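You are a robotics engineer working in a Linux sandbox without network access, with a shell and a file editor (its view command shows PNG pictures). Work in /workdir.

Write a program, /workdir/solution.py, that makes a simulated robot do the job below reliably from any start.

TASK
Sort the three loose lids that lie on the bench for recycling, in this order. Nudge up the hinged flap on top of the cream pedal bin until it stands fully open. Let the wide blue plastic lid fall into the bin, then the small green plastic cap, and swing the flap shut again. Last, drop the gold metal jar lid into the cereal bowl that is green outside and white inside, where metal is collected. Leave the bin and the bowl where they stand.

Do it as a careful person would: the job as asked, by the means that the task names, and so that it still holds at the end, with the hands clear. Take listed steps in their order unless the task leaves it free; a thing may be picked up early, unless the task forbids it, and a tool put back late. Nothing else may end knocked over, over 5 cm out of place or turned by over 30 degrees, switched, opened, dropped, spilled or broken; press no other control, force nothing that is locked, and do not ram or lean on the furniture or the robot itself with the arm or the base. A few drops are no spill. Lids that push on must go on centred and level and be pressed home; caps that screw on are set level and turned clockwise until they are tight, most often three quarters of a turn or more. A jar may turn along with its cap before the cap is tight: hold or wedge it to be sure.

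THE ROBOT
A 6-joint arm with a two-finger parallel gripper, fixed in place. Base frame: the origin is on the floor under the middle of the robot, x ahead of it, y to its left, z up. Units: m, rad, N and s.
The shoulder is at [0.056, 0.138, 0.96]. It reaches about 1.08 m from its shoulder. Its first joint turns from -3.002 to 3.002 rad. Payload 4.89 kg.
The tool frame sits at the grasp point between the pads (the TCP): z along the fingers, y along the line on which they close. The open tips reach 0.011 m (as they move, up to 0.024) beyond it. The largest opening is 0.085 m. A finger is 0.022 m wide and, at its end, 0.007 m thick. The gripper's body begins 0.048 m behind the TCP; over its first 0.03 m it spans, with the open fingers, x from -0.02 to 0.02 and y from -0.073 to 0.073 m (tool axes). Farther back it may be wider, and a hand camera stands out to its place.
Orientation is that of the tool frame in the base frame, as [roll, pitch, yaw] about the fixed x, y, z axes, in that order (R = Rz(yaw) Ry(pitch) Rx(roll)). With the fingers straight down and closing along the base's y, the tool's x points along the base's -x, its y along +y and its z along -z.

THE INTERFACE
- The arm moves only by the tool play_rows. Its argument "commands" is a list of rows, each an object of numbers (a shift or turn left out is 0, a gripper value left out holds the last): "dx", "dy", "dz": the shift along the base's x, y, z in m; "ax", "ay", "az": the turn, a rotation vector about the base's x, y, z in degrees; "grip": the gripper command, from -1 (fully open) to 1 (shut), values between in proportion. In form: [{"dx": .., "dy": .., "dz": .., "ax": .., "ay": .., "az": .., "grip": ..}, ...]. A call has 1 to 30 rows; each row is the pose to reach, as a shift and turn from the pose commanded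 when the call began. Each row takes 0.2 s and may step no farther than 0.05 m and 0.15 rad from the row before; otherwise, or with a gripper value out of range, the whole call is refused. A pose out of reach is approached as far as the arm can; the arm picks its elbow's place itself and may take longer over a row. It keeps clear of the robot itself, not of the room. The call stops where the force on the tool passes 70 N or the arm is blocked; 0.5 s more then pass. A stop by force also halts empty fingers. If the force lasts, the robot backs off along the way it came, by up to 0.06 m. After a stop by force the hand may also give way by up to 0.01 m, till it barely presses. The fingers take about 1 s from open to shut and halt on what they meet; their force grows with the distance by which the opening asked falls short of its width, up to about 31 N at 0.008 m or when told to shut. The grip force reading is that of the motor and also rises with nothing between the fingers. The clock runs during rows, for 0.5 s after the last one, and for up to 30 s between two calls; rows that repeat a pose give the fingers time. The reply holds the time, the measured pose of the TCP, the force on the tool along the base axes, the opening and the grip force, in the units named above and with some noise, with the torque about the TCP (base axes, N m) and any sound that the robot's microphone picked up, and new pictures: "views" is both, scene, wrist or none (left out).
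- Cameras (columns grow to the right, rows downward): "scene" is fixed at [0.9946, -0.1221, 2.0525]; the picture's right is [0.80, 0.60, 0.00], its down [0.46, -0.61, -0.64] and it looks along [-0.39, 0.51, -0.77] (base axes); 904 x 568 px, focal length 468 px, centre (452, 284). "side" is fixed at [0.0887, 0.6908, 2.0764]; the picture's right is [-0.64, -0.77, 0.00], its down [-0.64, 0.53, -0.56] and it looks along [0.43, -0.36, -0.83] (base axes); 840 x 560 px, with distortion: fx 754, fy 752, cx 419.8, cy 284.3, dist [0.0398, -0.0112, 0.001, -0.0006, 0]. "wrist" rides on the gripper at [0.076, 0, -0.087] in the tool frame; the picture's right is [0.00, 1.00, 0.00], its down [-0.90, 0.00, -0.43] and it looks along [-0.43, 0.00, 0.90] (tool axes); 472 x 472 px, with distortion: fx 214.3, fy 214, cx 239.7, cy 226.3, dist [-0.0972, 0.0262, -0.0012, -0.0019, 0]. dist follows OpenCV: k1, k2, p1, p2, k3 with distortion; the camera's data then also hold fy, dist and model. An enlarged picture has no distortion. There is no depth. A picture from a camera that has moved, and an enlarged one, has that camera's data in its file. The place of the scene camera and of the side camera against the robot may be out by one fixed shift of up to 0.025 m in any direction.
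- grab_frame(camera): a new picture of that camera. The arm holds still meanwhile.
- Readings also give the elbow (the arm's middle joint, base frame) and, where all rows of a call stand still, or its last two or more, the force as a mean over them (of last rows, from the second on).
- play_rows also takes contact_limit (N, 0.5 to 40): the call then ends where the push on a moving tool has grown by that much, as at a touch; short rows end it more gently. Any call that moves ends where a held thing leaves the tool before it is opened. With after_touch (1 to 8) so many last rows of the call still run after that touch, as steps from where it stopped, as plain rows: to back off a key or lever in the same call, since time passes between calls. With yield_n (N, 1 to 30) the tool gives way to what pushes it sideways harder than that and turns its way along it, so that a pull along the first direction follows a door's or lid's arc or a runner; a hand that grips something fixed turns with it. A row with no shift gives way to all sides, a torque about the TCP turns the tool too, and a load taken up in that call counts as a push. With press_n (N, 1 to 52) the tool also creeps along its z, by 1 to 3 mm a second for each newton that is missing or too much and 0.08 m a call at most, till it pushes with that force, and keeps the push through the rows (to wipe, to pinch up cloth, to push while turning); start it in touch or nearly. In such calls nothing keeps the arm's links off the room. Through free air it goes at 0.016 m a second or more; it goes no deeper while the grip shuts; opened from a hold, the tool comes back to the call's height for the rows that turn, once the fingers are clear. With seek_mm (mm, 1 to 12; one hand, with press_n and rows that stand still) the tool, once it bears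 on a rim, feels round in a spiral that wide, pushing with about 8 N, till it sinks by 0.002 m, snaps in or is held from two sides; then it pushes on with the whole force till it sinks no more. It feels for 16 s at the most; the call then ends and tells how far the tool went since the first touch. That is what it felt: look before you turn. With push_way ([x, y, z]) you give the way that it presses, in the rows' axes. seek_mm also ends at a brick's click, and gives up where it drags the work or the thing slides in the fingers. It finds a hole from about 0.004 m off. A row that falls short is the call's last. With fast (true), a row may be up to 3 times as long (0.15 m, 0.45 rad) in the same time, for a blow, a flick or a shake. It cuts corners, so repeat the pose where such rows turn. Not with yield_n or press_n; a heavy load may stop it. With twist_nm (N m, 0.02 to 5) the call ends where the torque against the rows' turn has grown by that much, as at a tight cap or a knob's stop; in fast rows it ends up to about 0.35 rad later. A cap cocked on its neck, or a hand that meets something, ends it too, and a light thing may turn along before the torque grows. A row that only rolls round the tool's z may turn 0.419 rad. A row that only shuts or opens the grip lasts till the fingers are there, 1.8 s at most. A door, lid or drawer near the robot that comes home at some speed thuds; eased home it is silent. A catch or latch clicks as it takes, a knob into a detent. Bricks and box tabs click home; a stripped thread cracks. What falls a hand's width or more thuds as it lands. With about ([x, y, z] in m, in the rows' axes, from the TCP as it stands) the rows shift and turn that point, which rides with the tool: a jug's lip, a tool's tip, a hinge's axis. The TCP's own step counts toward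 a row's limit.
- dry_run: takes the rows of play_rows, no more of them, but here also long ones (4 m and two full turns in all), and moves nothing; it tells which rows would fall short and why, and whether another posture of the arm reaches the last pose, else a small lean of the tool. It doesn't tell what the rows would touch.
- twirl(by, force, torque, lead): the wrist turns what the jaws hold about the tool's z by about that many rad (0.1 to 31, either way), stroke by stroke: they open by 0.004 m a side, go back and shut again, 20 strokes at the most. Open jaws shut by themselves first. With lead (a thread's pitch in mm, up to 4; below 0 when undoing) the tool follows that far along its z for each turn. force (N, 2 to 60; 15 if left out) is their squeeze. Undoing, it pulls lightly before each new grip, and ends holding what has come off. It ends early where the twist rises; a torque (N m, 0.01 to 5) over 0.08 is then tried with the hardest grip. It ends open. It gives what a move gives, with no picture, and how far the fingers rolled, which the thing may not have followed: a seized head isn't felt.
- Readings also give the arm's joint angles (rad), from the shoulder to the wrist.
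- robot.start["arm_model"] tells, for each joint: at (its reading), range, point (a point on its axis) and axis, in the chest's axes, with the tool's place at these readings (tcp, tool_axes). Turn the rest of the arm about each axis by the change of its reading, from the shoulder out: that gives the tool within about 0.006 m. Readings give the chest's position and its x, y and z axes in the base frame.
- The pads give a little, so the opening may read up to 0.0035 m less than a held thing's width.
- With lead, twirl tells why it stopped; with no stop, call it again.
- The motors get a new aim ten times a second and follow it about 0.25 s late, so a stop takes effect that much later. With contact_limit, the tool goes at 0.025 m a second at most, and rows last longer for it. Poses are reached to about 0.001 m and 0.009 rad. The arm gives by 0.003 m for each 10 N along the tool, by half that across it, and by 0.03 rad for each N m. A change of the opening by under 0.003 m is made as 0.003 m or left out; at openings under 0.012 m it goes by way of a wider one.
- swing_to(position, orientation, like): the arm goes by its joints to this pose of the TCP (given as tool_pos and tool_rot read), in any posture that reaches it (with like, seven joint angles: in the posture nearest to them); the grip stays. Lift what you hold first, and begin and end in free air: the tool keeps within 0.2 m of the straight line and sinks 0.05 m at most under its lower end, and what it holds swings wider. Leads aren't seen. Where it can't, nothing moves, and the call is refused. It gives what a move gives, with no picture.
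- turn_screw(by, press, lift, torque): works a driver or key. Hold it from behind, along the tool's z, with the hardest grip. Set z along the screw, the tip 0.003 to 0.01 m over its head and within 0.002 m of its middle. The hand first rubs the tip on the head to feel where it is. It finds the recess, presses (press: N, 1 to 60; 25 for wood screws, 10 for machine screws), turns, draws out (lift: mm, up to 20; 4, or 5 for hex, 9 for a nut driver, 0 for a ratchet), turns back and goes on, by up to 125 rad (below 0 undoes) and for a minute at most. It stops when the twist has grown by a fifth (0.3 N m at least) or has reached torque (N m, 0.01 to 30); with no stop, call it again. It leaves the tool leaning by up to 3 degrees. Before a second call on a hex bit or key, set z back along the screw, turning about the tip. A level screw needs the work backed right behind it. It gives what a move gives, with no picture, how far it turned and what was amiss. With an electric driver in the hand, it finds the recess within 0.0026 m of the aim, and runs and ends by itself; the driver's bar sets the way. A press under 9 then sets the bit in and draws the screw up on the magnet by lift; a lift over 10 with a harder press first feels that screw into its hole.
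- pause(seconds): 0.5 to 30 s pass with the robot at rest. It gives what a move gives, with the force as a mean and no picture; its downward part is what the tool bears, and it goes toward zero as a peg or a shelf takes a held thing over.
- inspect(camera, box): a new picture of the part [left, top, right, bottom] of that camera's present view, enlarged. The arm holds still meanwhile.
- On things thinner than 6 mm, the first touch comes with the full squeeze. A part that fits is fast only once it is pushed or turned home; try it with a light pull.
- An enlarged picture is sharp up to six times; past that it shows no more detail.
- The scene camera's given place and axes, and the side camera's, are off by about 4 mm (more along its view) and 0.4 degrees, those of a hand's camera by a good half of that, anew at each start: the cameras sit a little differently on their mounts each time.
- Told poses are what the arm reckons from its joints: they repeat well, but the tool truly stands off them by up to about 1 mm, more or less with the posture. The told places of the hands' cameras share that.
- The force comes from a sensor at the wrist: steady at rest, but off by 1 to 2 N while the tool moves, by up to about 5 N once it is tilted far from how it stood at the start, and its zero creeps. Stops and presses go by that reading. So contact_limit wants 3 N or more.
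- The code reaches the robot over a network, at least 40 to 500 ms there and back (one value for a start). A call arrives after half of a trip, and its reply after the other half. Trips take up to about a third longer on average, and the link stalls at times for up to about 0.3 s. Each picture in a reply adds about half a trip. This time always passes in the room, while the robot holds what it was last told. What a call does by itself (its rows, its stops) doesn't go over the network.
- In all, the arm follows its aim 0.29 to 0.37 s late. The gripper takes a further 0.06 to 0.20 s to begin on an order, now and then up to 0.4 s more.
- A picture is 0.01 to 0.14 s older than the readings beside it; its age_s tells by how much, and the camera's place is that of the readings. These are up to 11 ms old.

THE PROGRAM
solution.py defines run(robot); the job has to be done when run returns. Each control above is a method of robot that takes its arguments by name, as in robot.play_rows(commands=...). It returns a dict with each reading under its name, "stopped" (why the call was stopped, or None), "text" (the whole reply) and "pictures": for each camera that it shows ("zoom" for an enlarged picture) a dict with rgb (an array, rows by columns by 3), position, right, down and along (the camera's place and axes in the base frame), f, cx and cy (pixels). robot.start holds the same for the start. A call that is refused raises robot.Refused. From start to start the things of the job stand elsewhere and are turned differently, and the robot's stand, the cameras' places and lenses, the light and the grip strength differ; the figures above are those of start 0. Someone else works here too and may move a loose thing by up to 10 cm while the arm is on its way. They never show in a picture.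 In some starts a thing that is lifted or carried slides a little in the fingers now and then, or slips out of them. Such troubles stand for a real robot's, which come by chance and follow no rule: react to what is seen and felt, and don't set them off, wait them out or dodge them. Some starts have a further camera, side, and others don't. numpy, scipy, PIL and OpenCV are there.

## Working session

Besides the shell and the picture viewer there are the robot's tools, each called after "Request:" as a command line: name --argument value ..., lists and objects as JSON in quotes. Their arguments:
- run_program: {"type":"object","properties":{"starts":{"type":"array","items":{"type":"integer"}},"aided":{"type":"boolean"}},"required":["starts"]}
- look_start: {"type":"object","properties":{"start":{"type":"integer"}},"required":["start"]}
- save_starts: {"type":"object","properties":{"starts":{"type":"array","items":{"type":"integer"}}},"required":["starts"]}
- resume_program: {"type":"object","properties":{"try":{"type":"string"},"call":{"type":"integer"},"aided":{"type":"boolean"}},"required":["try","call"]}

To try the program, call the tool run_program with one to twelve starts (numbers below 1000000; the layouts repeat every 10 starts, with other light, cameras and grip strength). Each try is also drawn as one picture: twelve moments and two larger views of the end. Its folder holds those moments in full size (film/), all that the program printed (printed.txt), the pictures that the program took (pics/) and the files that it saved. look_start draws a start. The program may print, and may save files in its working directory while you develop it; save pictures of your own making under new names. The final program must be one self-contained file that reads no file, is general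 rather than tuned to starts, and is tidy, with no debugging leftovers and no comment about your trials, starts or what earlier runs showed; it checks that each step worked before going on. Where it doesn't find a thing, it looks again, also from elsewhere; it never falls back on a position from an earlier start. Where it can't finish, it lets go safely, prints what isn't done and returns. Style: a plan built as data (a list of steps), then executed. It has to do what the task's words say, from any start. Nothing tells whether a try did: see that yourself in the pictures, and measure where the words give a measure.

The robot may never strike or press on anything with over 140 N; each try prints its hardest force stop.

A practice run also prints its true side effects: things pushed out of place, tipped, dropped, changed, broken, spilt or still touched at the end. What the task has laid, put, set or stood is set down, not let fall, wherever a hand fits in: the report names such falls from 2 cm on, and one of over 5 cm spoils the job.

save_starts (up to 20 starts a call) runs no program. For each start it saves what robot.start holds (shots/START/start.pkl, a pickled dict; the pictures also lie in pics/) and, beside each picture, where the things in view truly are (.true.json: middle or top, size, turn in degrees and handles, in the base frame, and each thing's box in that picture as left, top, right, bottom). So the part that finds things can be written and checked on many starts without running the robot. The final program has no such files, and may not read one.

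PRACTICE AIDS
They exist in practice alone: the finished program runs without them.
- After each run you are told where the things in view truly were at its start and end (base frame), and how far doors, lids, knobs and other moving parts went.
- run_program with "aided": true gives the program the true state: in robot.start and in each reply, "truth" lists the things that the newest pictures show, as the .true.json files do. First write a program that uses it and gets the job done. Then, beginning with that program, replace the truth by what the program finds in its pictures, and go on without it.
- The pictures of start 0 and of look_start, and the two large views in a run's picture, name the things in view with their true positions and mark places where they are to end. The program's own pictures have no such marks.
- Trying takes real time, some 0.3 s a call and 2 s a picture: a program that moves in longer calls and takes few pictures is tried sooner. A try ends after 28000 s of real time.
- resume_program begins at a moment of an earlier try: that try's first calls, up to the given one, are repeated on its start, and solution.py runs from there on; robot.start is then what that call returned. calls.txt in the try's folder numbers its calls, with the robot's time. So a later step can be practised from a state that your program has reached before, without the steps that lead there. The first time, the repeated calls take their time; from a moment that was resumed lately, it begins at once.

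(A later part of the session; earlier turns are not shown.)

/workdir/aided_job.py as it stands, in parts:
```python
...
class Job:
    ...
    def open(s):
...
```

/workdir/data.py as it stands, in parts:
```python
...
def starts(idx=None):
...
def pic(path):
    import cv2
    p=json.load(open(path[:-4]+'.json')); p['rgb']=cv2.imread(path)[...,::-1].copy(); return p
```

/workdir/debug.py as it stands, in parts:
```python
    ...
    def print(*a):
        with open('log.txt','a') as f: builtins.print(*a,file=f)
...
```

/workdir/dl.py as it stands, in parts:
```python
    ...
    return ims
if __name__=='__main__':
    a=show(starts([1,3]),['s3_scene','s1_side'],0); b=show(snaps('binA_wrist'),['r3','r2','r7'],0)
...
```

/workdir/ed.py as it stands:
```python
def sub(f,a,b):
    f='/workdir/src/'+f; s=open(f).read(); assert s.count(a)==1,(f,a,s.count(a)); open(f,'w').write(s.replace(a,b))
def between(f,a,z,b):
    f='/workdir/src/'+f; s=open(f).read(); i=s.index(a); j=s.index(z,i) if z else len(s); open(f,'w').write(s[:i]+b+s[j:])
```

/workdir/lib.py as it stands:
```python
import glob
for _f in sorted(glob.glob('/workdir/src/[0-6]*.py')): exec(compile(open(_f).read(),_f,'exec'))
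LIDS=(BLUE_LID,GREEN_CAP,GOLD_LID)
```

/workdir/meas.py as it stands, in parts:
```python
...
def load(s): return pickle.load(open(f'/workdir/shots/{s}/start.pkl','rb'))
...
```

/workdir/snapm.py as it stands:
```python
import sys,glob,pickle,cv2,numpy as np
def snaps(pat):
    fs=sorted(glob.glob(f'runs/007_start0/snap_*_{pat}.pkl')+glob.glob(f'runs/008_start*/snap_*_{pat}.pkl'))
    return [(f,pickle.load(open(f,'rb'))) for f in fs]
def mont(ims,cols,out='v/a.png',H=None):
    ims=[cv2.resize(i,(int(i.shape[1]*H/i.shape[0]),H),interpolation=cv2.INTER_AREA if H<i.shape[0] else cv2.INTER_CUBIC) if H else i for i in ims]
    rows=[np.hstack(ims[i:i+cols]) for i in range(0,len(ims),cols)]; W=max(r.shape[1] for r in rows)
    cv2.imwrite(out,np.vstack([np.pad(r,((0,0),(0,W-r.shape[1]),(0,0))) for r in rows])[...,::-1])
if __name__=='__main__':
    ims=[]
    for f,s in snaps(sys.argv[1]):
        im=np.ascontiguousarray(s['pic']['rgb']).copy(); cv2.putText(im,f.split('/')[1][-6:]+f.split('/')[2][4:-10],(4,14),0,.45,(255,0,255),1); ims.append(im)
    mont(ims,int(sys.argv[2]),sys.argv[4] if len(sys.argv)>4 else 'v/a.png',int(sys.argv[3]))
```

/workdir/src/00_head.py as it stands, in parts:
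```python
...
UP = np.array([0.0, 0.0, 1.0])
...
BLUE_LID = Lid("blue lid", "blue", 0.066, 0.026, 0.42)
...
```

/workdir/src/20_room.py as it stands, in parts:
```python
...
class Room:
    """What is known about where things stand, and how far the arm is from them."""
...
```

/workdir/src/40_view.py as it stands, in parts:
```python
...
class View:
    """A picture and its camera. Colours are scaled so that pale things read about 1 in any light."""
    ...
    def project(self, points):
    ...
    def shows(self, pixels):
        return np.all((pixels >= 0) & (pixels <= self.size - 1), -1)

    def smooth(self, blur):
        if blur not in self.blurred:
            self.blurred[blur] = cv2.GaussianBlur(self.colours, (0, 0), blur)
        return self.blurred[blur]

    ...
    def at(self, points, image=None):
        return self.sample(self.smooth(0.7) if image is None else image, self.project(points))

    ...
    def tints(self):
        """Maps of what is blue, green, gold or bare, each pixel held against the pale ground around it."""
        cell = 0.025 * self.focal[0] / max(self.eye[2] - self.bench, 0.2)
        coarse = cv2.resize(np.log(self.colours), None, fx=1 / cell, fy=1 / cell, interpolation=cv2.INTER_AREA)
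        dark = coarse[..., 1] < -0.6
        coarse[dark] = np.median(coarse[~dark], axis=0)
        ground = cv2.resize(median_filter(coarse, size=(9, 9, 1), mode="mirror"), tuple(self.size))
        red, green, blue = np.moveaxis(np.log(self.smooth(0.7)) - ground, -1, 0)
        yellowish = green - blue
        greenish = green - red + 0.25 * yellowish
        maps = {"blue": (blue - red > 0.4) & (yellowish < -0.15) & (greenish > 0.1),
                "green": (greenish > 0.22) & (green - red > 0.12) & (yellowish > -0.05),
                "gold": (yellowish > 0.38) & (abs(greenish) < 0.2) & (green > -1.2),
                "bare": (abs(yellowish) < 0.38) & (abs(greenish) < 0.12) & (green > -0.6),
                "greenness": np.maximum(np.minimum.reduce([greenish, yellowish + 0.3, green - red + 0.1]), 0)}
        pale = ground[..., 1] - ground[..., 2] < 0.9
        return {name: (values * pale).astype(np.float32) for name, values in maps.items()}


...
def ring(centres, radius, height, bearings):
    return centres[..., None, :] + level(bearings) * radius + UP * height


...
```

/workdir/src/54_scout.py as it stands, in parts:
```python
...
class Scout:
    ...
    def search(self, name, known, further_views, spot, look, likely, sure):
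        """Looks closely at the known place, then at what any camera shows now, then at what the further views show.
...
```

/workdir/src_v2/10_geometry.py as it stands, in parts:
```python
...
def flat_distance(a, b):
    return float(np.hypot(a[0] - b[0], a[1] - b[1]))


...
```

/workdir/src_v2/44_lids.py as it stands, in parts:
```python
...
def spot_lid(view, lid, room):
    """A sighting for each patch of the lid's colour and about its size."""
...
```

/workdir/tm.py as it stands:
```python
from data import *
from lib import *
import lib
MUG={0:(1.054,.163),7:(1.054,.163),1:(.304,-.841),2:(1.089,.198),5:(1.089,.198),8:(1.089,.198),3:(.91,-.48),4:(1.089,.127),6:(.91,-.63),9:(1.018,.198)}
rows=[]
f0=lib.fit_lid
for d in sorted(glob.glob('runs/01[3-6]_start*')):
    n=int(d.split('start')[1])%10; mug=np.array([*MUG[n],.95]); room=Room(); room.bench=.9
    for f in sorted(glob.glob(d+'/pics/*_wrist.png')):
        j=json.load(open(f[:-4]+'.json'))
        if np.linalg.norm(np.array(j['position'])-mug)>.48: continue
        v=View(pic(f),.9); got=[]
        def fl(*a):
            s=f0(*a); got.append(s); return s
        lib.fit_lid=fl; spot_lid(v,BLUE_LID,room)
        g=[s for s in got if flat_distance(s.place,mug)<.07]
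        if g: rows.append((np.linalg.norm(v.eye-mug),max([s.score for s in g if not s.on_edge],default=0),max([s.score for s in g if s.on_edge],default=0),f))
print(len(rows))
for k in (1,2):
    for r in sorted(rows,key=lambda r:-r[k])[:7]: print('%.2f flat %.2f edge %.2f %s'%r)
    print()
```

Request:
run_program --starts '[0,1,2,3,4,6,8,9]' --aided true

```text
start 0: the program ran to its end; ended at 394 s after 198 calls; force stops 0; side effects: cooking oil bottle/cap was dropped, not set down; jam jar/cap was dropped, not set down; coffee jar/cap was dropped, not set down; picture: runs/017_start0/film.png
truly, at the start (base frame, m): pedal bin lid middle [0.48, 0.482, 1.263], turned to -0.0 degrees (shut 0.0, open 94.0); lid middle [0.834, 0.127, 0.913], turned -45.0 degrees; pedal bin middle [0.481, 0.481, 1.072], turned -135.0 degrees; lid middle [0.665, 0.24, 0.909], turned -45.0 degrees; lid middle [0.764, 0.198, 0.907], turned -45.0 degrees; cereal bowl middle [0.938, 0.351, 0.934], turned 68.0 degrees
truly, at the end (base frame, m): pedal bin lid middle [0.48, 0.482, 1.263], turned to -0.0 degrees (shut 0.0, open 94.0); pedal bin middle [0.481, 0.481, 1.072], turned -135.0 degrees; lid middle [0.936, 0.347, 0.915], turned 37.0 degrees; cereal bowl middle [0.938, 0.351, 0.934], turned 68.0 degrees; kitchen scale tare button middle [1.032, 0.473, 0.919], slid to -0.0 (shut 0.0, open 0.002); mug middle [1.054, 0.163, 0.947], turned 155.0 degrees; sink stopper middle [1.124, 0.304, 0.917], turned -45.0 degrees; kettle lid middle [0.823, 0.704, 1.115], turned to -0.0 degrees (shut 0.0, open 82.0); measuring jug middle [1.209, 0.46, 0.972], turned -45.0 degrees; kitchen scale middle [1.054, 0.573, 0.909], turned -45.0 degrees; kettle middle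 [0.804, 0.724, 1.014], turned 135.0 degrees
truly, parts that move: pedal bin lid turns from 0 (shut) to 94 (open) degrees: -0 at the start, -0 to 94 on the way, -0 at the end; kitchen scale tare button slides from 0 (shut) to 2 (open) mm: -0 at the start, -0 to -0 on the way, -0 at the end; kettle lid turns from 0 (shut) to 82 (open) degrees: -0 at the start, -0 to -0 on the way, -0 at the end; pedal turns from 0 (shut) to 6 (open) degrees: -0 at the start, -0 to -0 on the way, -0 at the end; toaster browning dial turns from 0 (shut) to 250 (open) degrees: 100 at the start, 100 to 100 on the way, 100 at the end; toaster cancel button slides from 0 (shut) to 2 (open) mm: -0 at the start, -0 to -0 on the way, -0 at the end; toaster lever slides from 0 (shut) to 76 (open) mm: -0 at the start, -0 to -0 on the way, -0 at the end; cutlery drawer slides from 0 (shut) to 380 (open) mm: 0.1 at the start, 0.1 to 0.1 on the way, 0.1 at the end
The blue lid left the fingers over the bin and is not on the bench: taken to be inside.
The green cap left the fingers over the bin and is not on the bench: taken to be inside.
All steps are done.
2 ok; ['blue from [0.49, 0.48, 1.5] -> [0.5, 0.49, 0.94] t0 inside', 'green from [0.54, 0.4, 1.57] -> [0.48, 0.44, 0.93] t0 inside', 'gold from [0.94, 0.35, 1.1] -> [0.94, 0.35, 0.92] t180']

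start 1: the program ran to its end; ended at 407 s after 192 calls; force stops 0; side effects: coffee jar/cap was dropped, not set down; cooking oil bottle/cap was dropped, not set down; picture: runs/017_start1/film.png
truly, at the start (base frame, m): pedal bin lid middle [0.623, -0.268, 1.263], turned to -0.0 degrees (shut 0.0, open 94.0); lid middle [0.269, -0.622, 0.913], turned -135.0 degrees; pedal bin middle [0.622, -0.269, 1.072], turned 135.0 degrees; lid middle [0.382, -0.453, 0.909], turned -135.0 degrees; lid middle [0.339, -0.552, 0.907], turned -135.0 degrees; cereal bowl middle [0.61, -0.578, 0.934], turned 126.0 degrees; pedal middle [0.728, -0.163, 0.939], turned to -0.0 degrees (shut 0.0, open 6.0)
truly, at the end (base frame, m): pedal bin lid middle [0.623, -0.268, 1.263], turned to -0.0 degrees (shut 0.0, open 94.0); pedal bin middle [0.622, -0.269, 1.072], turned 135.0 degrees; lid middle [0.611, -0.575, 0.915], turned -142.0 degrees; cereal bowl middle [0.61, -0.578, 0.934], turned 126.0 degrees; kettle lid middle [0.845, -0.611, 1.115], turned to -0.0 degrees (shut 0.0, open 82.0); kitchen scale tare button middle [0.614, -0.82, 0.919], slid to -0.0 (shut 0.0, open 0.002); mug middle [0.721, -0.41, 0.947], turned -165.0 degrees; kettle middle [0.865, -0.591, 1.014], turned 45.0 degrees; kitchen scale middle [0.714, -0.841, 0.909], turned -135.0 degrees; kettle base middle [0.843, -0.614, 0.911], turned 45.0 degrees; mug middle [0.304, -0.841, 0.947], turned 65.0 degrees; sink stopper middle [0.445, -0.912, 0.917], turned -135.0 degrees; measuring jug middle [0.601, -0.997, 0.972], turned -135.0 degrees; kettle base plug middle [0.925, -0.826, 1.06], turned -135.0 degrees
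truly, parts that move: pedal bin lid turns from 0 (shut) to 94 (open) degrees: -0 at the start, -0 to 94 on the way, -0 at the end; pedal turns from 0 (shut) to 6 (open) degrees: -0 at the start, -0 to -0 on the way, -0 at the end; kettle lid turns from 0 (shut) to 82 (open) degrees: -0 at the start, -0 to -0 on the way, -0 at the end; kitchen scale tare button slides from 0 (shut) to 2 (open) mm: -0 at the start, -0 to -0 on the way, -0 at the end; towel drawer slides from 0 (shut) to 380 (open) mm: 0 at the start, 0 to 0 on the way, 0 at the end; toaster browning dial turns from 0 (shut) to 250 (open) degrees: 100 at the start, 100 to 100 on the way, 100 at the end; toaster cancel button slides from 0 (shut) to 2 (open) mm: -0 at the start, -0 to -0 on the way, -0 at the end; toaster lever slides from 0 (shut) to 76 (open) mm: -0 at the start, -0 to -0 on the way, -0 at the end
The blue lid left the fingers over the bin and is not on the bench: taken to be inside.
The green cap left the fingers over the bin and is not on the bench: taken to be inside.
All steps are done.
2 ok; ['blue from [0.56, -0.31, 1.56] -> [0.58, -0.2, 0.94] t180 inside', 'green from [0.61, -0.27, 1.47] -> [0.63, -0.27, 0.93] t0 inside', 'gold from [0.61, -0.57, 1.1] -> [0.61, -0.57, 0.92] t0']

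start 2: the program ran to its end; ended at 413 s after 200 calls; force stops 0; side effects: coffee jar/cap was dropped, not set down; picture: runs/017_start2/film.png
truly, at the start (base frame, m): pedal bin lid middle [0.515, 0.517, 1.263], turned to -0.0 degrees (shut 0.0, open 94.0); lid middle [0.87, 0.163, 0.913], turned -45.0 degrees; pedal bin middle [0.516, 0.516, 1.072], turned -135.0 degrees; lid middle [0.7, 0.276, 0.909], turned -45.0 degrees; lid middle [0.799, 0.233, 0.907], turned -45.0 degrees; cereal bowl middle [0.873, 0.416, 0.934], turned 59.0 degrees
truly, at the end (base frame, m): pedal bin lid middle [0.515, 0.517, 1.263], turned to -0.0 degrees (shut 0.0, open 94.0); pedal bin middle [0.516, 0.516, 1.072], turned -135.0 degrees; lid middle [0.873, 0.42, 0.915], turned -33.0 degrees; cereal bowl middle [0.873, 0.416, 0.934], turned 59.0 degrees; mug middle [1.089, 0.198, 0.947], turned 155.0 degrees; kitchen scale tare button middle [1.067, 0.508, 0.919], slid to -0.0 (shut 0.0, open 0.002); sink stopper middle [1.16, 0.339, 0.917], turned -45.0 degrees; mug middle [0.658, 0.615, 0.947], turned -75.0 degrees; kettle lid middle [0.858, 0.739, 1.115], turned to -0.0 degrees (shut 0.0, open 82.0); kitchen scale middle [1.089, 0.608, 0.909], turned -45.0 degrees
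truly, parts that move: pedal bin lid turns from 0 (shut) to 94 (open) degrees: -0 at the start, -0 to 94 on the way, -0 at the end; kettle lid turns from 0 (shut) to 82 (open) degrees: -0 at the start, -0 to -0 on the way, -0 at the end; kitchen scale tare button slides from 0 (shut) to 2 (open) mm: -0 at the start, -0 to -0 on the way, -0 at the end; pedal turns from 0 (shut) to 6 (open) degrees: -0 at the start, -0 to -0 on the way, -0 at the end; toaster browning dial turns from 0 (shut) to 250 (open) degrees: 100 at the start, 100 to 100 on the way, 100 at the end; toaster cancel button slides from 0 (shut) to 2 (open) mm: -0 at the start, -0 to -0 on the way, -0 at the end; toaster lever slides from 0 (shut) to 76 (open) mm: -0 at the start, -0 to -0 on the way, -0 at the end; cutlery drawer slides from 0 (shut) to 380 (open) mm: 0.1 at the start, 0.1 to 0.1 on the way, 0.1 at the end
The blue lid left the fingers over the bin and is not on the bench: taken to be inside.
The green cap left the fingers over the bin and is not on the bench: taken to be inside.
All steps are done.
2 ok; ['blue from [0.56, 0.49, 1.55] -> [0.56, 0.51, 0.94] t0 inside', 'green from [0.5, 0.53, 1.31] -> [0.51, 0.54, 0.93] t0 inside', 'gold from [0.88, 0.42, 1.07] -> [0.87, 0.42, 0.92] t0']

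start 3: the program ran to its end; ended at 247 s after 143 calls; force stops 0; side effects: none; picture: runs/017_start3/film.png
truly, at the start (base frame, m): pedal bin lid middle [0.674, 0.132, 1.263], turned to -0.0 degrees (shut 0.0, open 94.0); lid middle [0.73, -0.35, 0.913], turned -90.0 degrees; pedal bin middle [0.674, 0.131, 1.072], turned 176.0 degrees; lid middle [0.69, -0.15, 0.909], turned -90.0 degrees; lid middle [0.73, -0.25, 0.907], turned -90.0 degrees; cereal bowl middle [0.927, -0.249, 0.934], turned 66.0 degrees; pedal middle [0.684, 0.281, 0.939], turned to -0.0 degrees (shut 0.0, open 6.0)
truly, at the end (base frame, m): pedal bin lid middle [0.664, -0.017, 1.374], turned to 94.0 degrees (shut 0.0, open 94.0); lid middle [0.935, -0.41, 0.913], turned 93.0 degrees; pedal bin middle [0.674, 0.131, 1.072], turned 176.0 degrees; lid middle [0.69, -0.15, 0.909], turned -90.0 degrees; lid middle [0.73, -0.25, 0.907], turned -90.0 degrees; cereal bowl middle [0.927, -0.249, 0.934], turned 66.0 degrees; teaspoon middle [0.7, -0.7, 0.907], turned -90.0 degrees
truly, parts that move: pedal bin lid turns from 0 (shut) to 94 (open) degrees: -0 at the start, -0 to 94 on the way, 94 at the end; pedal turns from 0 (shut) to 6 (open) degrees: -0 at the start, -0 to -0 on the way, -0 at the end; kitchen scale tare button slides from 0 (shut) to 2 (open) mm: -0 at the start, -0 to -0 on the way, -0 at the end; kettle lid turns from 0 (shut) to 82 (open) degrees: -0 at the start, -0 to -0 on the way, -0 at the end; toaster browning dial turns from 0 (shut) to 250 (open) degrees: 100 at the start, 100 to 100 on the way, 100 at the end; toaster cancel button slides from 0 (shut) to 2 (open) mm: -0 at the start, -0 to -0 on the way, -0 at the end; cutlery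 drawer slides from 0 (shut) to 380 (open) mm: 0.1 at the start, 0.1 to 0.1 on the way, 0.1 at the end
1 ok; ['blue from [0.75, -0.26, 1.32] -> [0.94, -0.41, 0.91] t180']

start 4: the program ran to its end; ended at 252 s after 137 calls; force stops 0; side effects: coffee jar/cap on the floor; picture: runs/017_start4/film.png
truly, at the start (base frame, m): pedal bin lid middle [0.515, 0.446, 1.263], turned to -0.0 degrees (shut 0.0, open 94.0); lid middle [0.87, 0.092, 0.913], turned -45.0 degrees; pedal bin middle [0.516, 0.445, 1.072], turned -135.0 degrees; lid middle [0.7, 0.205, 0.909], turned -45.0 degrees; lid middle [0.799, 0.163, 0.907], turned -45.0 degrees; cereal bowl middle [0.81, 0.347, 0.934], turned -143.0 degrees
truly, at the end (base frame, m): pedal bin lid middle [0.621, 0.341, 1.374], turned to 94.0 degrees (shut 0.0, open 94.0); pedal bin middle [0.516, 0.445, 1.072], turned -135.0 degrees; lid middle [0.7, 0.205, 0.909], turned -45.0 degrees; lid middle [0.799, 0.163, 0.907], turned -45.0 degrees; cereal bowl middle [0.81, 0.345, 0.934], turned -144.0 degrees; teaspoon middle [1.096, -0.177, 0.907], turned -45.0 degrees
truly, parts that move: pedal bin lid turns from 0 (shut) to 94 (open) degrees: -0 at the start, -0 to 94 on the way, 94 at the end; kettle lid turns from 0 (shut) to 82 (open) degrees: -0 at the start, -0 to -0 on the way, -0 at the end; kitchen scale tare button slides from 0 (shut) to 2 (open) mm: -0 at the start, -0 to -0 on the way, -0 at the end; pedal turns from 0 (shut) to 6 (open) degrees: -0 at the start, -0 to -0 on the way, -0 at the end; toaster browning dial turns from 0 (shut) to 250 (open) degrees: 100 at the start, 100 to 100 on the way, 100 at the end; toaster cancel button slides from 0 (shut) to 2 (open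) mm: -0 at the start, -0 to -0 on the way, -0 at the end; toaster lever slides from 0 (shut) to 76 (open) mm: -0 at the start, -0 to -0 on the way, -0 at the end; cutlery drawer slides from 0 (shut) to 380 (open) mm: 0.1 at the start, 0.1 to 0.1 on the way, 0.1 at the end
1 ok; ['blue from [0.81, 0.24, 1.31] -> [1.36, -0.3, 0.03] t90']

start 6: the program ran to its end; ended at 188 s after 107 calls; force stops 0; side effects: coffee jar/cap on the floor; picture: runs/017_start6/film.png
truly, at the start (base frame, m): pedal bin lid middle [0.672, 0.05, 1.263], turned to -0.0 degrees (shut 0.0, open 94.0); lid middle [0.73, -0.5, 0.913], turned -90.0 degrees; pedal bin middle [0.672, 0.051, 1.072], turned -10.0 degrees; lid middle [0.69, -0.3, 0.909], turned -90.0 degrees; lid middle [0.73, -0.4, 0.907], turned -90.0 degrees; cereal bowl middle [0.938, -0.405, 0.934], turned -43.0 degrees; pedal middle [0.646, -0.097, 0.939], turned to -0.0 degrees (shut 0.0, open 6.0)
truly, at the end (base frame, m): pedal bin lid middle [0.698, 0.197, 1.374], turned to 94.0 degrees (shut 0.0, open 94.0); lid middle [-0.703, -1.483, 0.033], turned 48.0 degrees; pedal bin middle [0.672, 0.051, 1.072], turned -10.0 degrees; lid middle [0.69, -0.3, 0.909], turned -90.0 degrees; lid middle [0.736, -0.399, 0.907], turned -86.0 degrees; cereal bowl middle [0.938, -0.405, 0.934], turned -43.0 degrees; teaspoon middle [0.7, -0.85, 0.907], turned -90.0 degrees
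truly, parts that move: pedal bin lid turns from 0 (shut) to 94 (open) degrees: -0 at the start, -0 to 94 on the way, 94 at the end; pedal turns from 0 (shut) to 6 (open) degrees: -0 at the start, -0 to -0 on the way, -0 at the end; kitchen scale tare button slides from 0 (shut) to 2 (open) mm: -0 at the start, -0 to -0 on the way, -0 at the end; kettle lid turns from 0 (shut) to 82 (open) degrees: -0 at the start, -0 to -0 on the way, -0 at the end; cutlery drawer slides from 0 (shut) to 380 (open) mm: 0.1 at the start, 0.1 to 0.1 on the way, 0.1 at the end
0 ok; ['blue from [0.71, -0.38, 1.23] -> [-0.7, -1.48, 0.03] t90']

start 8: the program ran to its end; ended at 274 s after 120 calls; force stops 0; side effects: jam jar/cap was dropped, not set down; picture: runs/017_start8/film.png
truly, at the start (base frame, m): pedal bin lid middle [0.438, 0.499, 1.263], turned to -0.0 degrees (shut 0.0, open 94.0); lid middle [0.87, 0.163, 0.913], turned -45.0 degrees; pedal bin middle [0.438, 0.5, 1.072], turned 47.0 degrees; lid middle [0.7, 0.276, 0.909], turned -45.0 degrees; lid middle [0.799, 0.233, 0.907], turned -45.0 degrees; cereal bowl middle [0.908, 0.447, 0.934], turned 86.0 degrees; pedal middle [0.547, 0.398, 0.939], turned to -0.0 degrees (shut 0.0, open 6.0)
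truly, at the end (base frame, m): pedal bin lid middle [0.438, 0.499, 1.263], turned to -0.0 degrees (shut 0.0, open 94.0); pedal bin middle [0.438, 0.5, 1.072], turned 47.0 degrees; lid middle [0.905, 0.447, 0.915], turned -22.0 degrees; cereal bowl middle [0.908, 0.447, 0.934], turned 86.0 degrees; kitchen scale tare button middle [1.067, 0.508, 0.919], slid to -0.0 (shut 0.0, open 0.002); kettle lid middle [0.858, 0.739, 1.115], turned to -0.0 degrees (shut 0.0, open 82.0); mug middle [1.089, 0.198, 0.947], turned 155.0 degrees; sink stopper middle [1.16, 0.339, 0.917], turned -45.0 degrees; pedal middle [0.547, 0.398, 0.939], turned to -0.0 degrees (shut 0.0, open 6.0); mug middle [0.658, 0.615, 0.947], turned -75.0 degrees; kitchen scale middle [1.089, 0.608, 0.909], turned -45.0 degrees; kettle middle [0.839, 0.759, 1.014], turned 135.0 degrees; measuring jug middle [1.245, 0.495, 0.972], turned -45.0 degrees
truly, parts that move: pedal bin lid turns from 0 (shut) to 94 (open) degrees: -0 at the start, -0 to 94 on the way, -0 at the end; pedal turns from 0 (shut) to 6 (open) degrees: -0 at the start, -0 to -0 on the way, -0 at the end; kettle lid turns from 0 (shut) to 82 (open) degrees: -0 at the start, -0 to -0 on the way, -0 at the end; kitchen scale tare button slides from 0 (shut) to 2 (open) mm: -0 at the start, -0 to -0 on the way, -0 at the end
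All steps are done.
0 ok; ['gold from [0.89, 0.4, 1.13] -> [0.9, 0.45, 0.92] t180']

start 9: the program ran to its end; ended at 365 s after 167 calls; force stops 0; side effects: coffee jar/cap was dropped, not set down; picture: runs/017_start9/film.png
truly, at the start (base frame, m): pedal bin lid middle [0.445, 0.517, 1.263], turned to -0.0 degrees (shut 0.0, open 94.0); lid middle [0.799, 0.163, 0.913], turned -45.0 degrees; pedal bin middle [0.445, 0.516, 1.072], turned -135.0 degrees; lid middle [0.629, 0.276, 0.909], turned -45.0 degrees; lid middle [0.728, 0.233, 0.907], turned -45.0 degrees; cereal bowl middle [0.849, 0.438, 0.934], turned 42.0 degrees
truly, at the end (base frame, m): pedal bin lid middle [0.445, 0.517, 1.263], turned to -0.0 degrees (shut 0.0, open 94.0); pedal bin middle [0.445, 0.516, 1.072], turned -135.0 degrees; lid middle [0.853, 0.439, 0.915], turned -31.0 degrees; cereal bowl middle [0.849, 0.438, 0.934], turned 42.0 degrees; mug middle [1.018, 0.198, 0.947], turned 155.0 degrees; kitchen scale tare button middle [0.996, 0.508, 0.919], slid to -0.0 (shut 0.0, open 0.002); sink stopper middle [1.089, 0.339, 0.917], turned -45.0 degrees; kettle lid middle [0.788, 0.739, 1.115], turned to -0.0 degrees (shut 0.0, open 82.0); kitchen scale middle [1.018, 0.608, 0.909], turned -45.0 degrees; mug middle [0.587, 0.615, 0.947], turned -75.0 degrees; measuring jug middle [1.174, 0.495, 0.972], turned -45.0 degrees; kettle middle [0.768, 0.759, 1.014], turned 135.0 degrees
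truly, parts that move: pedal bin lid turns from 0 (shut) to 94 (open) degrees: -0 at the start, -0 to 94 on the way, -0 at the end; kitchen scale tare button slides from 0 (shut) to 2 (open) mm: -0 at the start, -0 to -0 on the way, -0 at the end; kettle lid turns from 0 (shut) to 82 (open) degrees: -0 at the start, -0 to -0 on the way, -0 at the end; pedal turns from 0 (shut) to 6 (open) degrees: -0 at the start, -0 to -0 on the way, -0 at the end; toaster browning dial turns from 0 (shut) to 250 (open) degrees: 100 at the start, 100 to 100 on the way, 100 at the end; toaster cancel button slides from 0 (shut) to 2 (open) mm: -0 at the start, -0 to -0 on the way, -0 at the end; toaster lever slides from 0 (shut) to 76 (open) mm: -0 at the start, -0 to -0 on the way, -0 at the end; cutlery drawer slides from 0 (shut) to 380 (open) mm: 0.1 at the start, 0.1 to 0.1 on the way, 0.1 at the end
The blue lid left the fingers over the bin and is not on the bench: taken to be inside.
All steps are done.
1 ok; ['blue from [0.45, 0.51, 1.41] -> [0.45, 0.51, 0.94] t0 inside', 'gold from [0.85, 0.44, 1.09] -> [0.85, 0.44, 0.92] t0']
```

```bash
cd /workdir; grep -h RESULT runs/017*/log.txt | grep ' ok'; tac runs/017_start3/log.txt | sed '/SLIP/q' | tac | cut -c1-150 | head -30; ls runs/017_start3/pics | grep png | tail -42 | tr '\n' ' '
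```

```text
RESULT gold from [0.76, 0.2, 1.14] -> [0.76, 0.2, 0.91] t0 ok
RESULT gold from [0.76, 0.21, 1.14] -> [0.77, 0.28, 0.91] t180 ok
RESULT gold from [0.34, -0.55, 1.1] -> [0.34, -0.55, 0.91] t0 ok
RESULT gold from [0.33, -0.54, 1.13] -> [0.34, -0.55, 0.91] t0 ok
RESULT blue from [0.86, 0.2, 1.26] -> [0.85, 0.18, 0.91] t0 ok
RESULT gold from [0.82, 0.28, 1.14] -> [0.83, 0.29, 0.91] t0 ok
RESULT blue from [0.72, -0.32, 1.2] -> [0.76, -0.26, 0.93] t180 ok
RESULT blue from [0.77, 0.21, 1.45] -> [0.84, 0.26, 0.91] t0 ok
RESULT green from [0.6, 0.25, 1.36] -> [0.59, 0.28, 0.91] t180 ok
SLIP blue from [0.75, -0.26, 1.32]
 178.0 [0.7467, -0.2507, 1.3813] F [0.5, 0.5, -0.1] w 0.0851 the held thing left the tool ['heard: thud']
Trying to let the blue lid fall into the bin: it slipped out of the fingers.
  TRUE blue from [0.75, -0.26, 1.32] -> [0.94, -0.41, 0.91] t180
      spot_lid [0.939, -0.409, 0.913] 0.30 [0.916, -0.495, 0.913] 0.27 eye[0.76, -0.26, 1.26]
      spot_lid [0.908, -0.482, 0.913] 0.21 [0.936, -0.407, 0.913] 0.20 eye[0.82, -0.33, 1.23]
      spot_lid [0.149, -1.217, 0.913] 0.22 eye[1.14, 0.51, 1.96]
      spot_lid [0.909, -0.483, 0.913] 0.22 [0.936, -0.407, 0.913] 0.20 eye[0.82, -0.33, 1.23]
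      spot_lid [0.93, -0.401, 0.933] 0.24E90 eye[0.84, -0.83, 1.83]
      spot_lid [0.913, -0.485, 0.913] 0.29 [0.941, -0.41, 0.913] 0.26 eye[0.76, -0.26, 1.36]
      spot_lid [0.914, -0.488, 0.913] 0.29 [0.941, -0.409, 0.913] 0.21 eye[0.8, -0.24, 1.32]
      spot_lid [0.886, -0.495, 0.933] 0.16E-11 eye[0.7, -0.46, 1.35]
      spot_lid  eye[0.75, -0.41, 1.27]
      spot_lid [0.934, -0.407, 0.913] 0.27 eye[0.89, -0.26, 1.27]
      spot_lid  eye[0.59, -0.6, 1.32]
Trying to let the blue lid fall into the bin: the blue lid is nowhere to be seen.
      spot_lid [0.918, -0.496, 0.913] 0.28 [0.939, -0.409, 0.913] 0.27 eye[0.76, -0.26, 1.26]
      spot_lid [0.909, -0.483, 0.913] 0.22 [0.937, -0.408, 0.913] 0.20 eye[0.82, -0.33, 1.23]
      spot_lid [0.149, -1.217, 0.913] 0.23 eye[1.14, 0.51, 1.96]
      spot_lid [0.909, -0.483, 0.913] 0.22 [0.937, -0.408, 0.913] 0.20 eye[0.82, -0.33, 1.23]
      spot_lid [0.929, -0.401, 0.933] 0.23E92 eye[0.84, -0.83, 1.83]
      spot_lid [0.912, -0.485, 0.913] 0.29 [0.941, -0.406, 0.913] 0.21 eye[0.75, -0.25, 1.36]
      spot_lid [0.914, -0.489, 0.913] 0.28 [0.935, -0.409, 0.913] 0.22 eye[0.8, -0.24, 1.32]
      spot_lid  eye[0.7, -0.46, 1.35]
      spot_lid [0.902, -0.465, 0.933] 0.17E-25 [0.938, -0.407, 0.913] 0.17 eye[0.75, -0.41, 1.27]
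      spot_lid [0.932, -0.406, 0.913] 0.24 eye[0.89, -0.26, 1.27]
      spot_lid  eye[0.59, -0.6, 1.32]
Trying to let the blue lid fall into the bin: the blue lid is nowhere to be seen.
RESULT blue from [0.72, -0.32, 1.2] -> [0.76, -0.26, 0.93] t180 ok
RESULT blue from [0.75, -0.26, 1.32] -> [0.94, -0.41, 0.91] t180
049_wrist.png 052_scene.png 053_wrist.png 054_side.png 057_wrist.png 065_wrist.png 081_wrist.png 083_wrist.png 084_scene.png 085_wrist.png 086_side.png 088_wrist.png 090_wrist.png 092_wrist.png 095_wrist.png 097_wrist.png 099_wrist.png 102_wrist.png 104_wrist.png 110_wrist.png 124_wrist.png 126_wrist.png 127_scene.png 128_wrist.png 129_side.png 131_wrist.png 133_wrist.png 135_wrist.png 138_wrist.png 141_wrist.png 145_wrist.png 149_wrist.png 152_wrist.png 153_scene.png 154_wrist.png 155_side.png 157_wrist.png 159_wrist.png 161_wrist.png 163_wrist.png 167_wrist.png 170_wrist.png 
```

```bash
cd /workdir; python3 - <<'E'
from data import *
from lib import *
from snapm import mont
ims=[]
for n in (124,126,141):
    p=pic(f'runs/017_start3/pics/{n}_wrist.png'); v=View(p,.9); ims.append(p['rgb']); 
    t=v.tints; m=(np.dstack([1-t['bare'],t['green'],t['blue']])*255).astype(np.uint8); ims.append(m)
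mont(ims[0::2]+ims[1::2],3)
E
```

```text
(no output)
```

View /workdir/v/a.png

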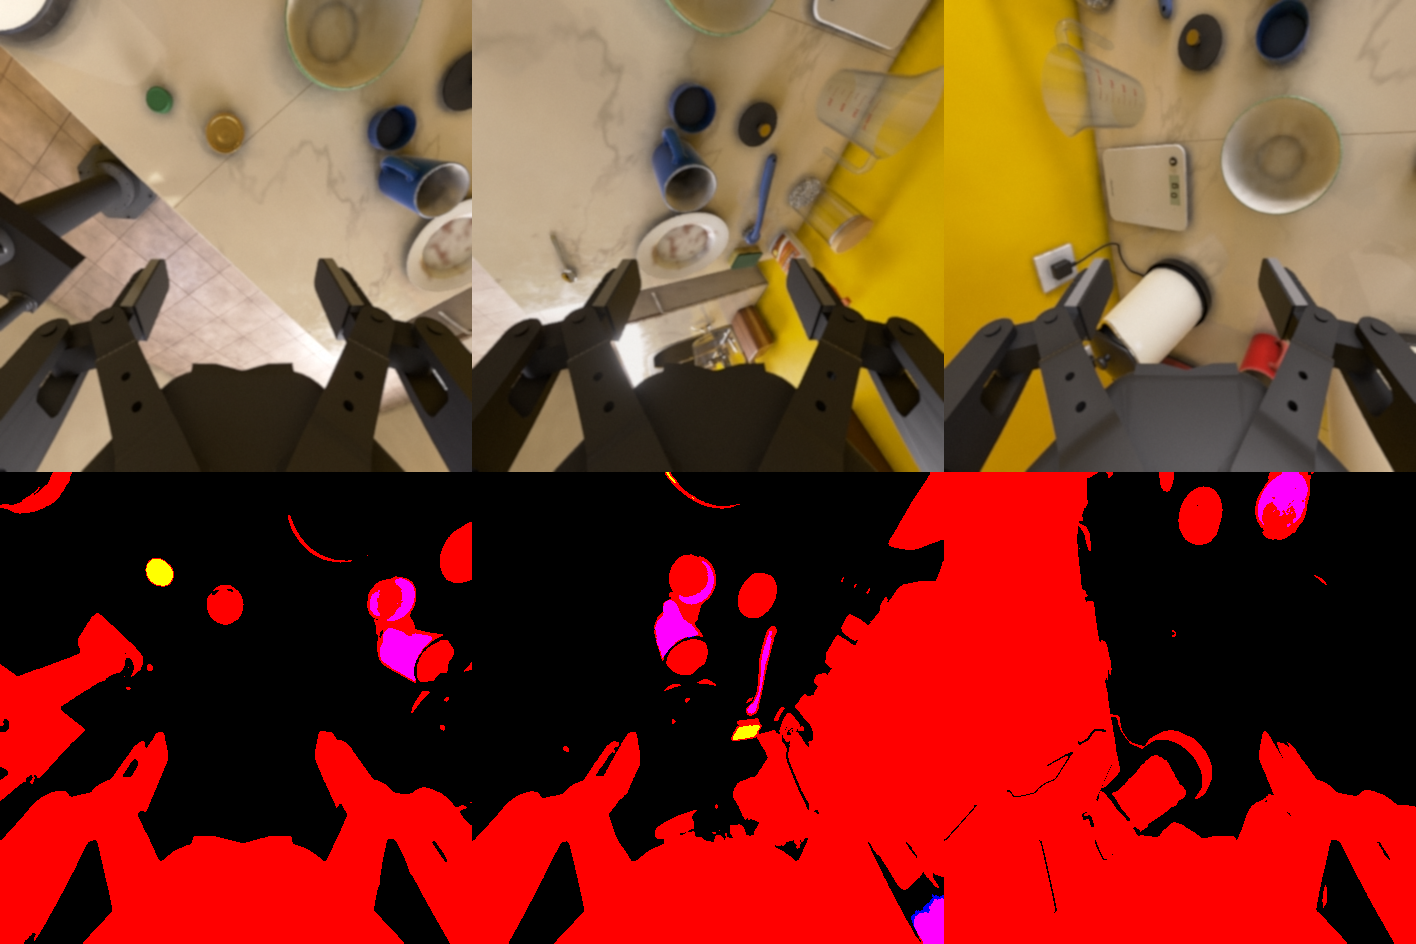

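```bash
cd /workdir; cat > ud.py <<'E'
from data import *
from lib import *
import re
def cases():
    "close looks right after a logged TRUE line: (file, lid, true place, tilt)"
    out=[]
    for d in sorted(glob.glob('runs/01[3478]_start*')+glob.glob('runs/02*_start*')):
        if not glob.glob(d+'/log.txt'): continue
        L=open(d+'/log.txt').read().split('\n'); eyes={}
        for f in sorted(glob.glob(d+'/pics/*_wrist.png')): eyes.setdefault(tuple(np.round(json.load(open(f[:-4]+'.json'))['position'],2)),[]).append(f)
        for i,l in enumerate(L):
            m=re.match(r'\s+TRUE (blue|green|gold).*\[([-\d., ]+)\](?:, | t)(\d+)',l)
            if not m: continue
            lid=[x for x in LIDS if x.colour==m.group(1)][0]; c=np.array(eval(m.group(2)))
            if c[2]<.8: continue
            seg=L[i-1:i] if 'from' not in l else list(itertools.takewhile(lambda x:'grip' not in x and 'SLIP' not in x and 'mouth' not in x,L[i+1:]))
            for x in seg:
                e=re.search(r'spot_lid.*eye(\[.*\])',x)
                if e:
                    e=np.array(eval(e.group(1))); fs=eyes.get(tuple(e),[])
                    if len(fs)==1 and np.linalg.norm(e-c)<.42 and not (c[2]>.925 and 'from' in l and 'inside' in ''.join(L[i:i+40])): out.append((fs[0],lid,c,int(m.group(3))))
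    return out
if __name__=='__main__':
    from snapm import mont
    ims=[]
    for f,lid,c,t in cases():
        if t<100: continue
        p=pic(f); v=View(p,.9); room=Room(); room.bench=.9
        ss=[s for s in spot_lid(v,lid,room) if flat_distance(s.place,c)<.03]
        s=max(ss,key=lambda s:s.score,default=None); m=v.project(c).astype(int)
        if not v.shows(m): continue
        r=int(.05*214/np.linalg.norm(v.eye-c))
        cr=lambda im:cv2.resize(np.pad(im,((r,r),(r,r),(0,0)))[m[1]:m[1]+2*r,m[0]:m[0]+2*r],(110,110))
        a=cr(p['rgb']); b=cr((np.dstack([1-v.tints['bare'],v.tints[lid.colour],v.tints[lid.colour]])*255).astype(np.uint8))
        cv2.putText(a,'%.2f%s'%(s.score,'E'*bool(s.on_edge)) if s else '-',(2,12),0,.45,(255,0,255),1); ims.append(np.vstack([a,b]))
    print(len(ims)); mont(ims[:36],12)
E
python3 ud.py
```

```text
18
```

View /workdir/v/a.png

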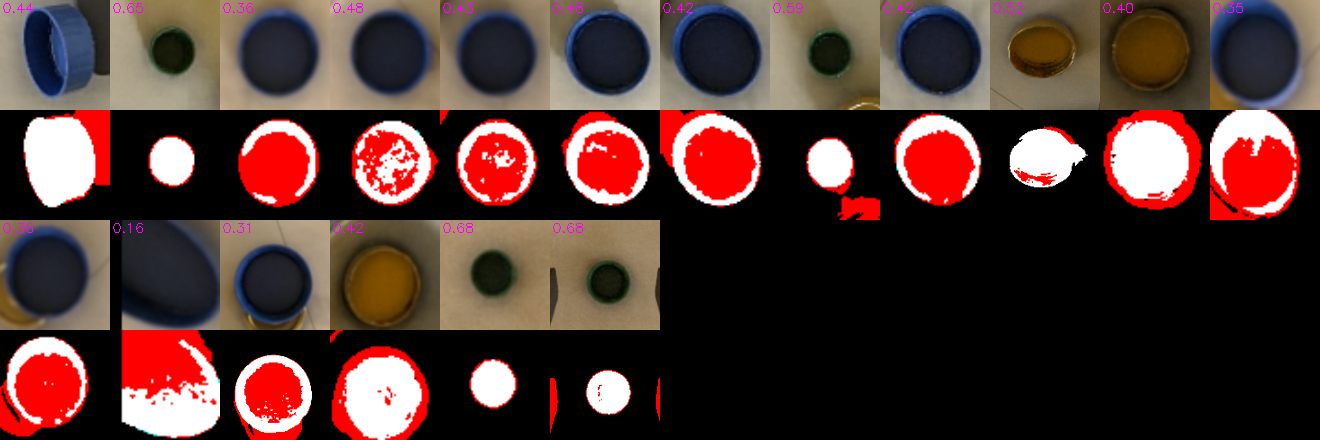

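```bash
cd /workdir; cat > ud2.py <<'E'
from ud import *
def rel(v):
    cell = 0.025 * v.focal[0] / max(v.eye[2] - v.bench, 0.2)
    coarse = cv2.resize(np.log(v.colours), None, fx=1 / cell, fy=1 / cell, interpolation=cv2.INTER_AREA)
    dark = coarse[..., 1] < -0.6; coarse[dark] = np.median(coarse[~dark], axis=0)
    g = cv2.resize(median_filter(coarse, size=(9, 9, 1), mode="mirror"), tuple(v.size))
    return np.log(v.smooth(0.7)) - g
def show(tag,v,pts):
    r,g,b=np.median(v.at(pts,rel(v)),0); print(tag,'g %.2f  b-r %.2f yel %.2f greenish %.2f'%(g,b-r,g-b,g-r+.25*(g-b)))
for f,lid,c,t in cases():
    if t>100 and lid is BLUE_LID:
        v=View(pic(f),.9); show(f[5:-10],v,ring(c,.008,0,np.arange(8)))
for n in (124,126,141):
    v=View(pic(f'runs/017_start3/pics/{n}_wrist.png'),.9); show('lid',v,ring(np.array([.935,-.41,.905]),.008,0,np.arange(8)));show('ring',v,ring(np.array([.935,-.41,.925]),.03,0,np.arange(8))); show('stopper',v,ring(np.array([1.06,-.43,.91]),.02,0,np.arange(8))); show('mug in',v,ring(np.array([.91,-.48,.99]),.015,0,np.arange(8)))
E
python3 ud2.py
```

```text
013_start6/pics/147 g -0.77  b-r 1.00 yel -0.61 greenish 0.24
014_start3/pics/090 g -1.28  b-r 0.59 yel -0.41 greenish 0.08
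014_start3/pics/248 g -1.42  b-r 0.65 yel -0.44 greenish 0.10
014_start3/pics/290 g -1.32  b-r 0.62 yel -0.41 greenish 0.10
014_start6/pics/092 g -1.55  b-r 0.65 yel -0.47 greenish 0.06
014_start6/pics/140 g -1.49  b-r 0.62 yel -0.46 greenish 0.04
014_start6/pics/186 g -1.44  b-r 0.59 yel -0.44 greenish 0.04
017_start3/pics/081 g -1.24  b-r 0.62 yel -0.43 greenish 0.08
017_start3/pics/088 g -1.27  b-r 0.56 yel -0.39 greenish 0.08
017_start3/pics/092 g -0.02  b-r 0.03 yel -0.02 greenish 0.00
017_start3/pics/099 g 0.02  b-r -0.01 yel 0.01 greenish -0.00
017_start3/pics/102 g -1.15  b-r 0.78 yel -0.55 greenish 0.10
017_start3/pics/110 g -1.28  b-r 0.59 yel -0.41 greenish 0.08
lid g -1.47  b-r 0.37 yel -0.24 greenish 0.08
ring g -1.25  b-r 0.89 yel -0.57 greenish 0.18
stopper g -1.27  b-r 0.13 yel -0.11 greenish -0.01
mug in g -0.97  b-r 0.12 yel -0.09 greenish -0.00
lid g -1.41  b-r 0.45 yel -0.32 greenish 0.04
ring g -1.39  b-r 0.98 yel -0.70 greenish 0.11
stopper g -1.17  b-r 0.04 yel 0.01 greenish 0.05
mug in g -1.28  b-r 0.16 yel -0.10 greenish 0.03
lid g -1.33  b-r 0.86 yel -0.61 greenish 0.09
ring g -1.05  b-r 0.85 yel -0.64 greenish 0.05
stopper g -1.12  b-r 0.18 yel -0.16 greenish -0.01
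mug in g -0.63  b-r 0.29 yel -0.23 greenish -0.00
```

```bash
cd /workdir; cat > fp.py <<'E'
from data import *
from lib import *
import sys
out={l.colour:([],[]) for l in LIDS}
for n,p,tr,seen,st in starts():
    if 'wrist' in n: continue
    v=View(p,.9); room=Room(); room.bench=.9
    for lid in LIDS[:1] if len(sys.argv)<2 else LIDS:
        if lid.colour not in tr: continue
        c=np.array(tr[lid.colour]['centre']); ss=spot_lid(v,lid,room)
        if lid.colour in seen: out[lid.colour][0].append(max([s.score for s in ss if flat_distance(s.place,c)<.05],default=0))
        out[lid.colour][1].extend(s.score for s in ss if flat_distance(s.place,c)>=.05)
for k,(t,f) in out.items():
    if t: print(k,len(t),np.sort(t)[:8].round(2),'false>.2:',(np.array(f)>.2).sum(),np.sort(f)[-6:].round(2))
E
python3 fp.py; python3 - <<'E'
from ed import *
sub('40_view.py','(yellowish < -0.15) & (greenish > 0.1),','(yellowish < -0.15) & (blue - red + 2 * greenish > 0.6),')
E
python3 fp.py; python3 ud.py; python3 tm.py | head -5; python3 - <<'E'
from data import *
from lib import *
room=Room(); room.bench=.9
for n in (124,126,141):
    v=View(pic(f'runs/017_start3/pics/{n}_wrist.png'),.9); print([(s.place.round(3).tolist(),round(s.score,2)) for s in spot_lid(v,BLUE_LID,room) if s.score>.15])
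E
```

```text
blue 80 [0.48 0.53 0.54 0.54 0.55 0.55 0.56 0.56] false>.2: 53 [0.35 0.36 0.37 0.37 0.38 0.39]
blue 80 [0.54 0.55 0.56 0.57 0.57 0.57 0.57 0.57] false>.2: 73 [0.34 0.35 0.36 0.36 0.38 0.38]
18
109
0.41 flat 0.37 edge 0.33 runs/013_start3/pics/320_wrist.png
0.41 flat 0.36 edge 0.33 runs/013_start3/pics/274_wrist.png
0.41 flat 0.36 edge 0.33 runs/013_start3/pics/331_wrist.png
0.41 flat 0.36 edge 0.33 runs/013_start3/pics/304_wrist.png
[([0.917, -0.495, 0.913], 0.26), ([0.938, -0.408, 0.913], 0.34)]
[([0.908, -0.482, 0.913], 0.21), ([0.937, -0.409, 0.913], 0.29)]
[([0.933, -0.406, 0.913], 0.35)]
```

View /workdir/v/a.png

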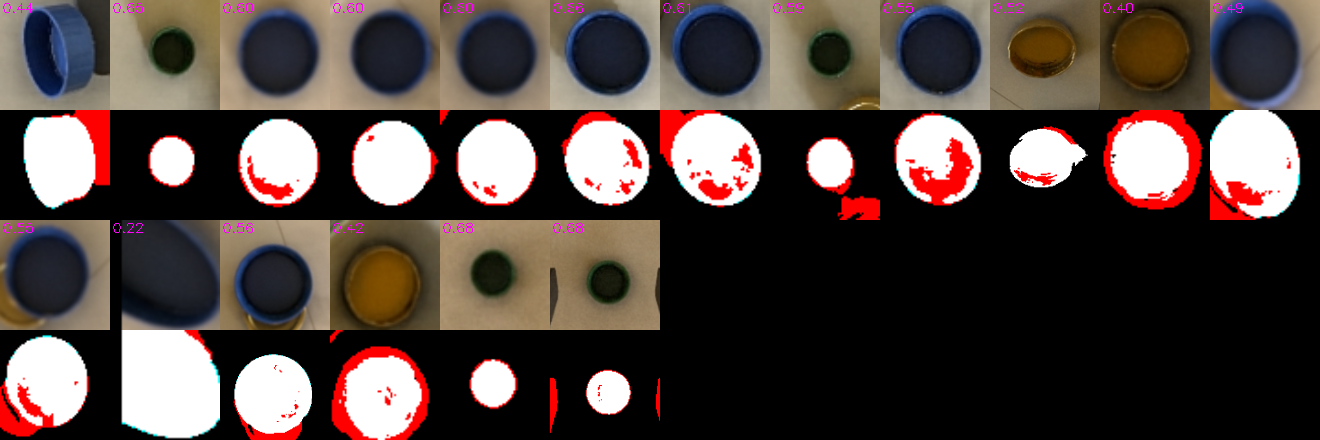

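```bash
cd /workdir; cat > ib.py <<'E'
from data import *
from lib import *
from snapm import mont
import re,sys
BIN={0:(.481,.481),7:(.481,.481),1:(.622,-.269),2:(.516,.516),3:(.674,.131),4:(.516,.445),5:(.405,.532),6:(.672,.051),8:(.438,.5),9:(.445,.516)}
def overs(pat='016'):
    for d in sorted(glob.glob(f'runs/{pat}_start*')):
        b=np.array([*BIN[int(d[-1])],.9]); fs=[]
        for f in sorted(glob.glob(d+'/pics/*_wrist.png')):
            e=np.array(json.load(open(f[:-4]+'.json'))['position'])
            if flat_distance(e,b)<.09: fs.append(f)
        yield d,b,fs
if __name__=='__main__':
    ims=[[],[],[]]
    for d,b,fs in overs():
        print(d,[f[-13:-10] for f in fs])
        for k,f in enumerate((fs[0],fs[1],fs[-1])):
            p=pic(f); v=View(p,.9); m=v.project(b+UP*.03).astype(int); r=75
            im=np.pad(p['rgb'],((r,r),(r,r),(0,0)))[m[1]:m[1]+2*r,m[0]:m[0]+2*r]; ims[k].append(np.clip(im*3.,0,255).astype(np.uint8))
    mont(sum(ims,[]),10)
E
python3 ib.py
```

```text
runs/016_start40 ['087', '093', '115']
runs/016_start41 ['074', '079', '103']
runs/016_start42 ['086', '092', '114']
runs/016_start43 ['078', '083', '107']
runs/016_start44 ['085', '091', '115']
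runs/016_start45 ['077', '083', '128']
runs/016_start46 ['072', '078', '100']
runs/016_start47 ['108', '114', '135']
runs/016_start48 ['070', '076', '098']
runs/016_start49 ['089', '095', '117']
```

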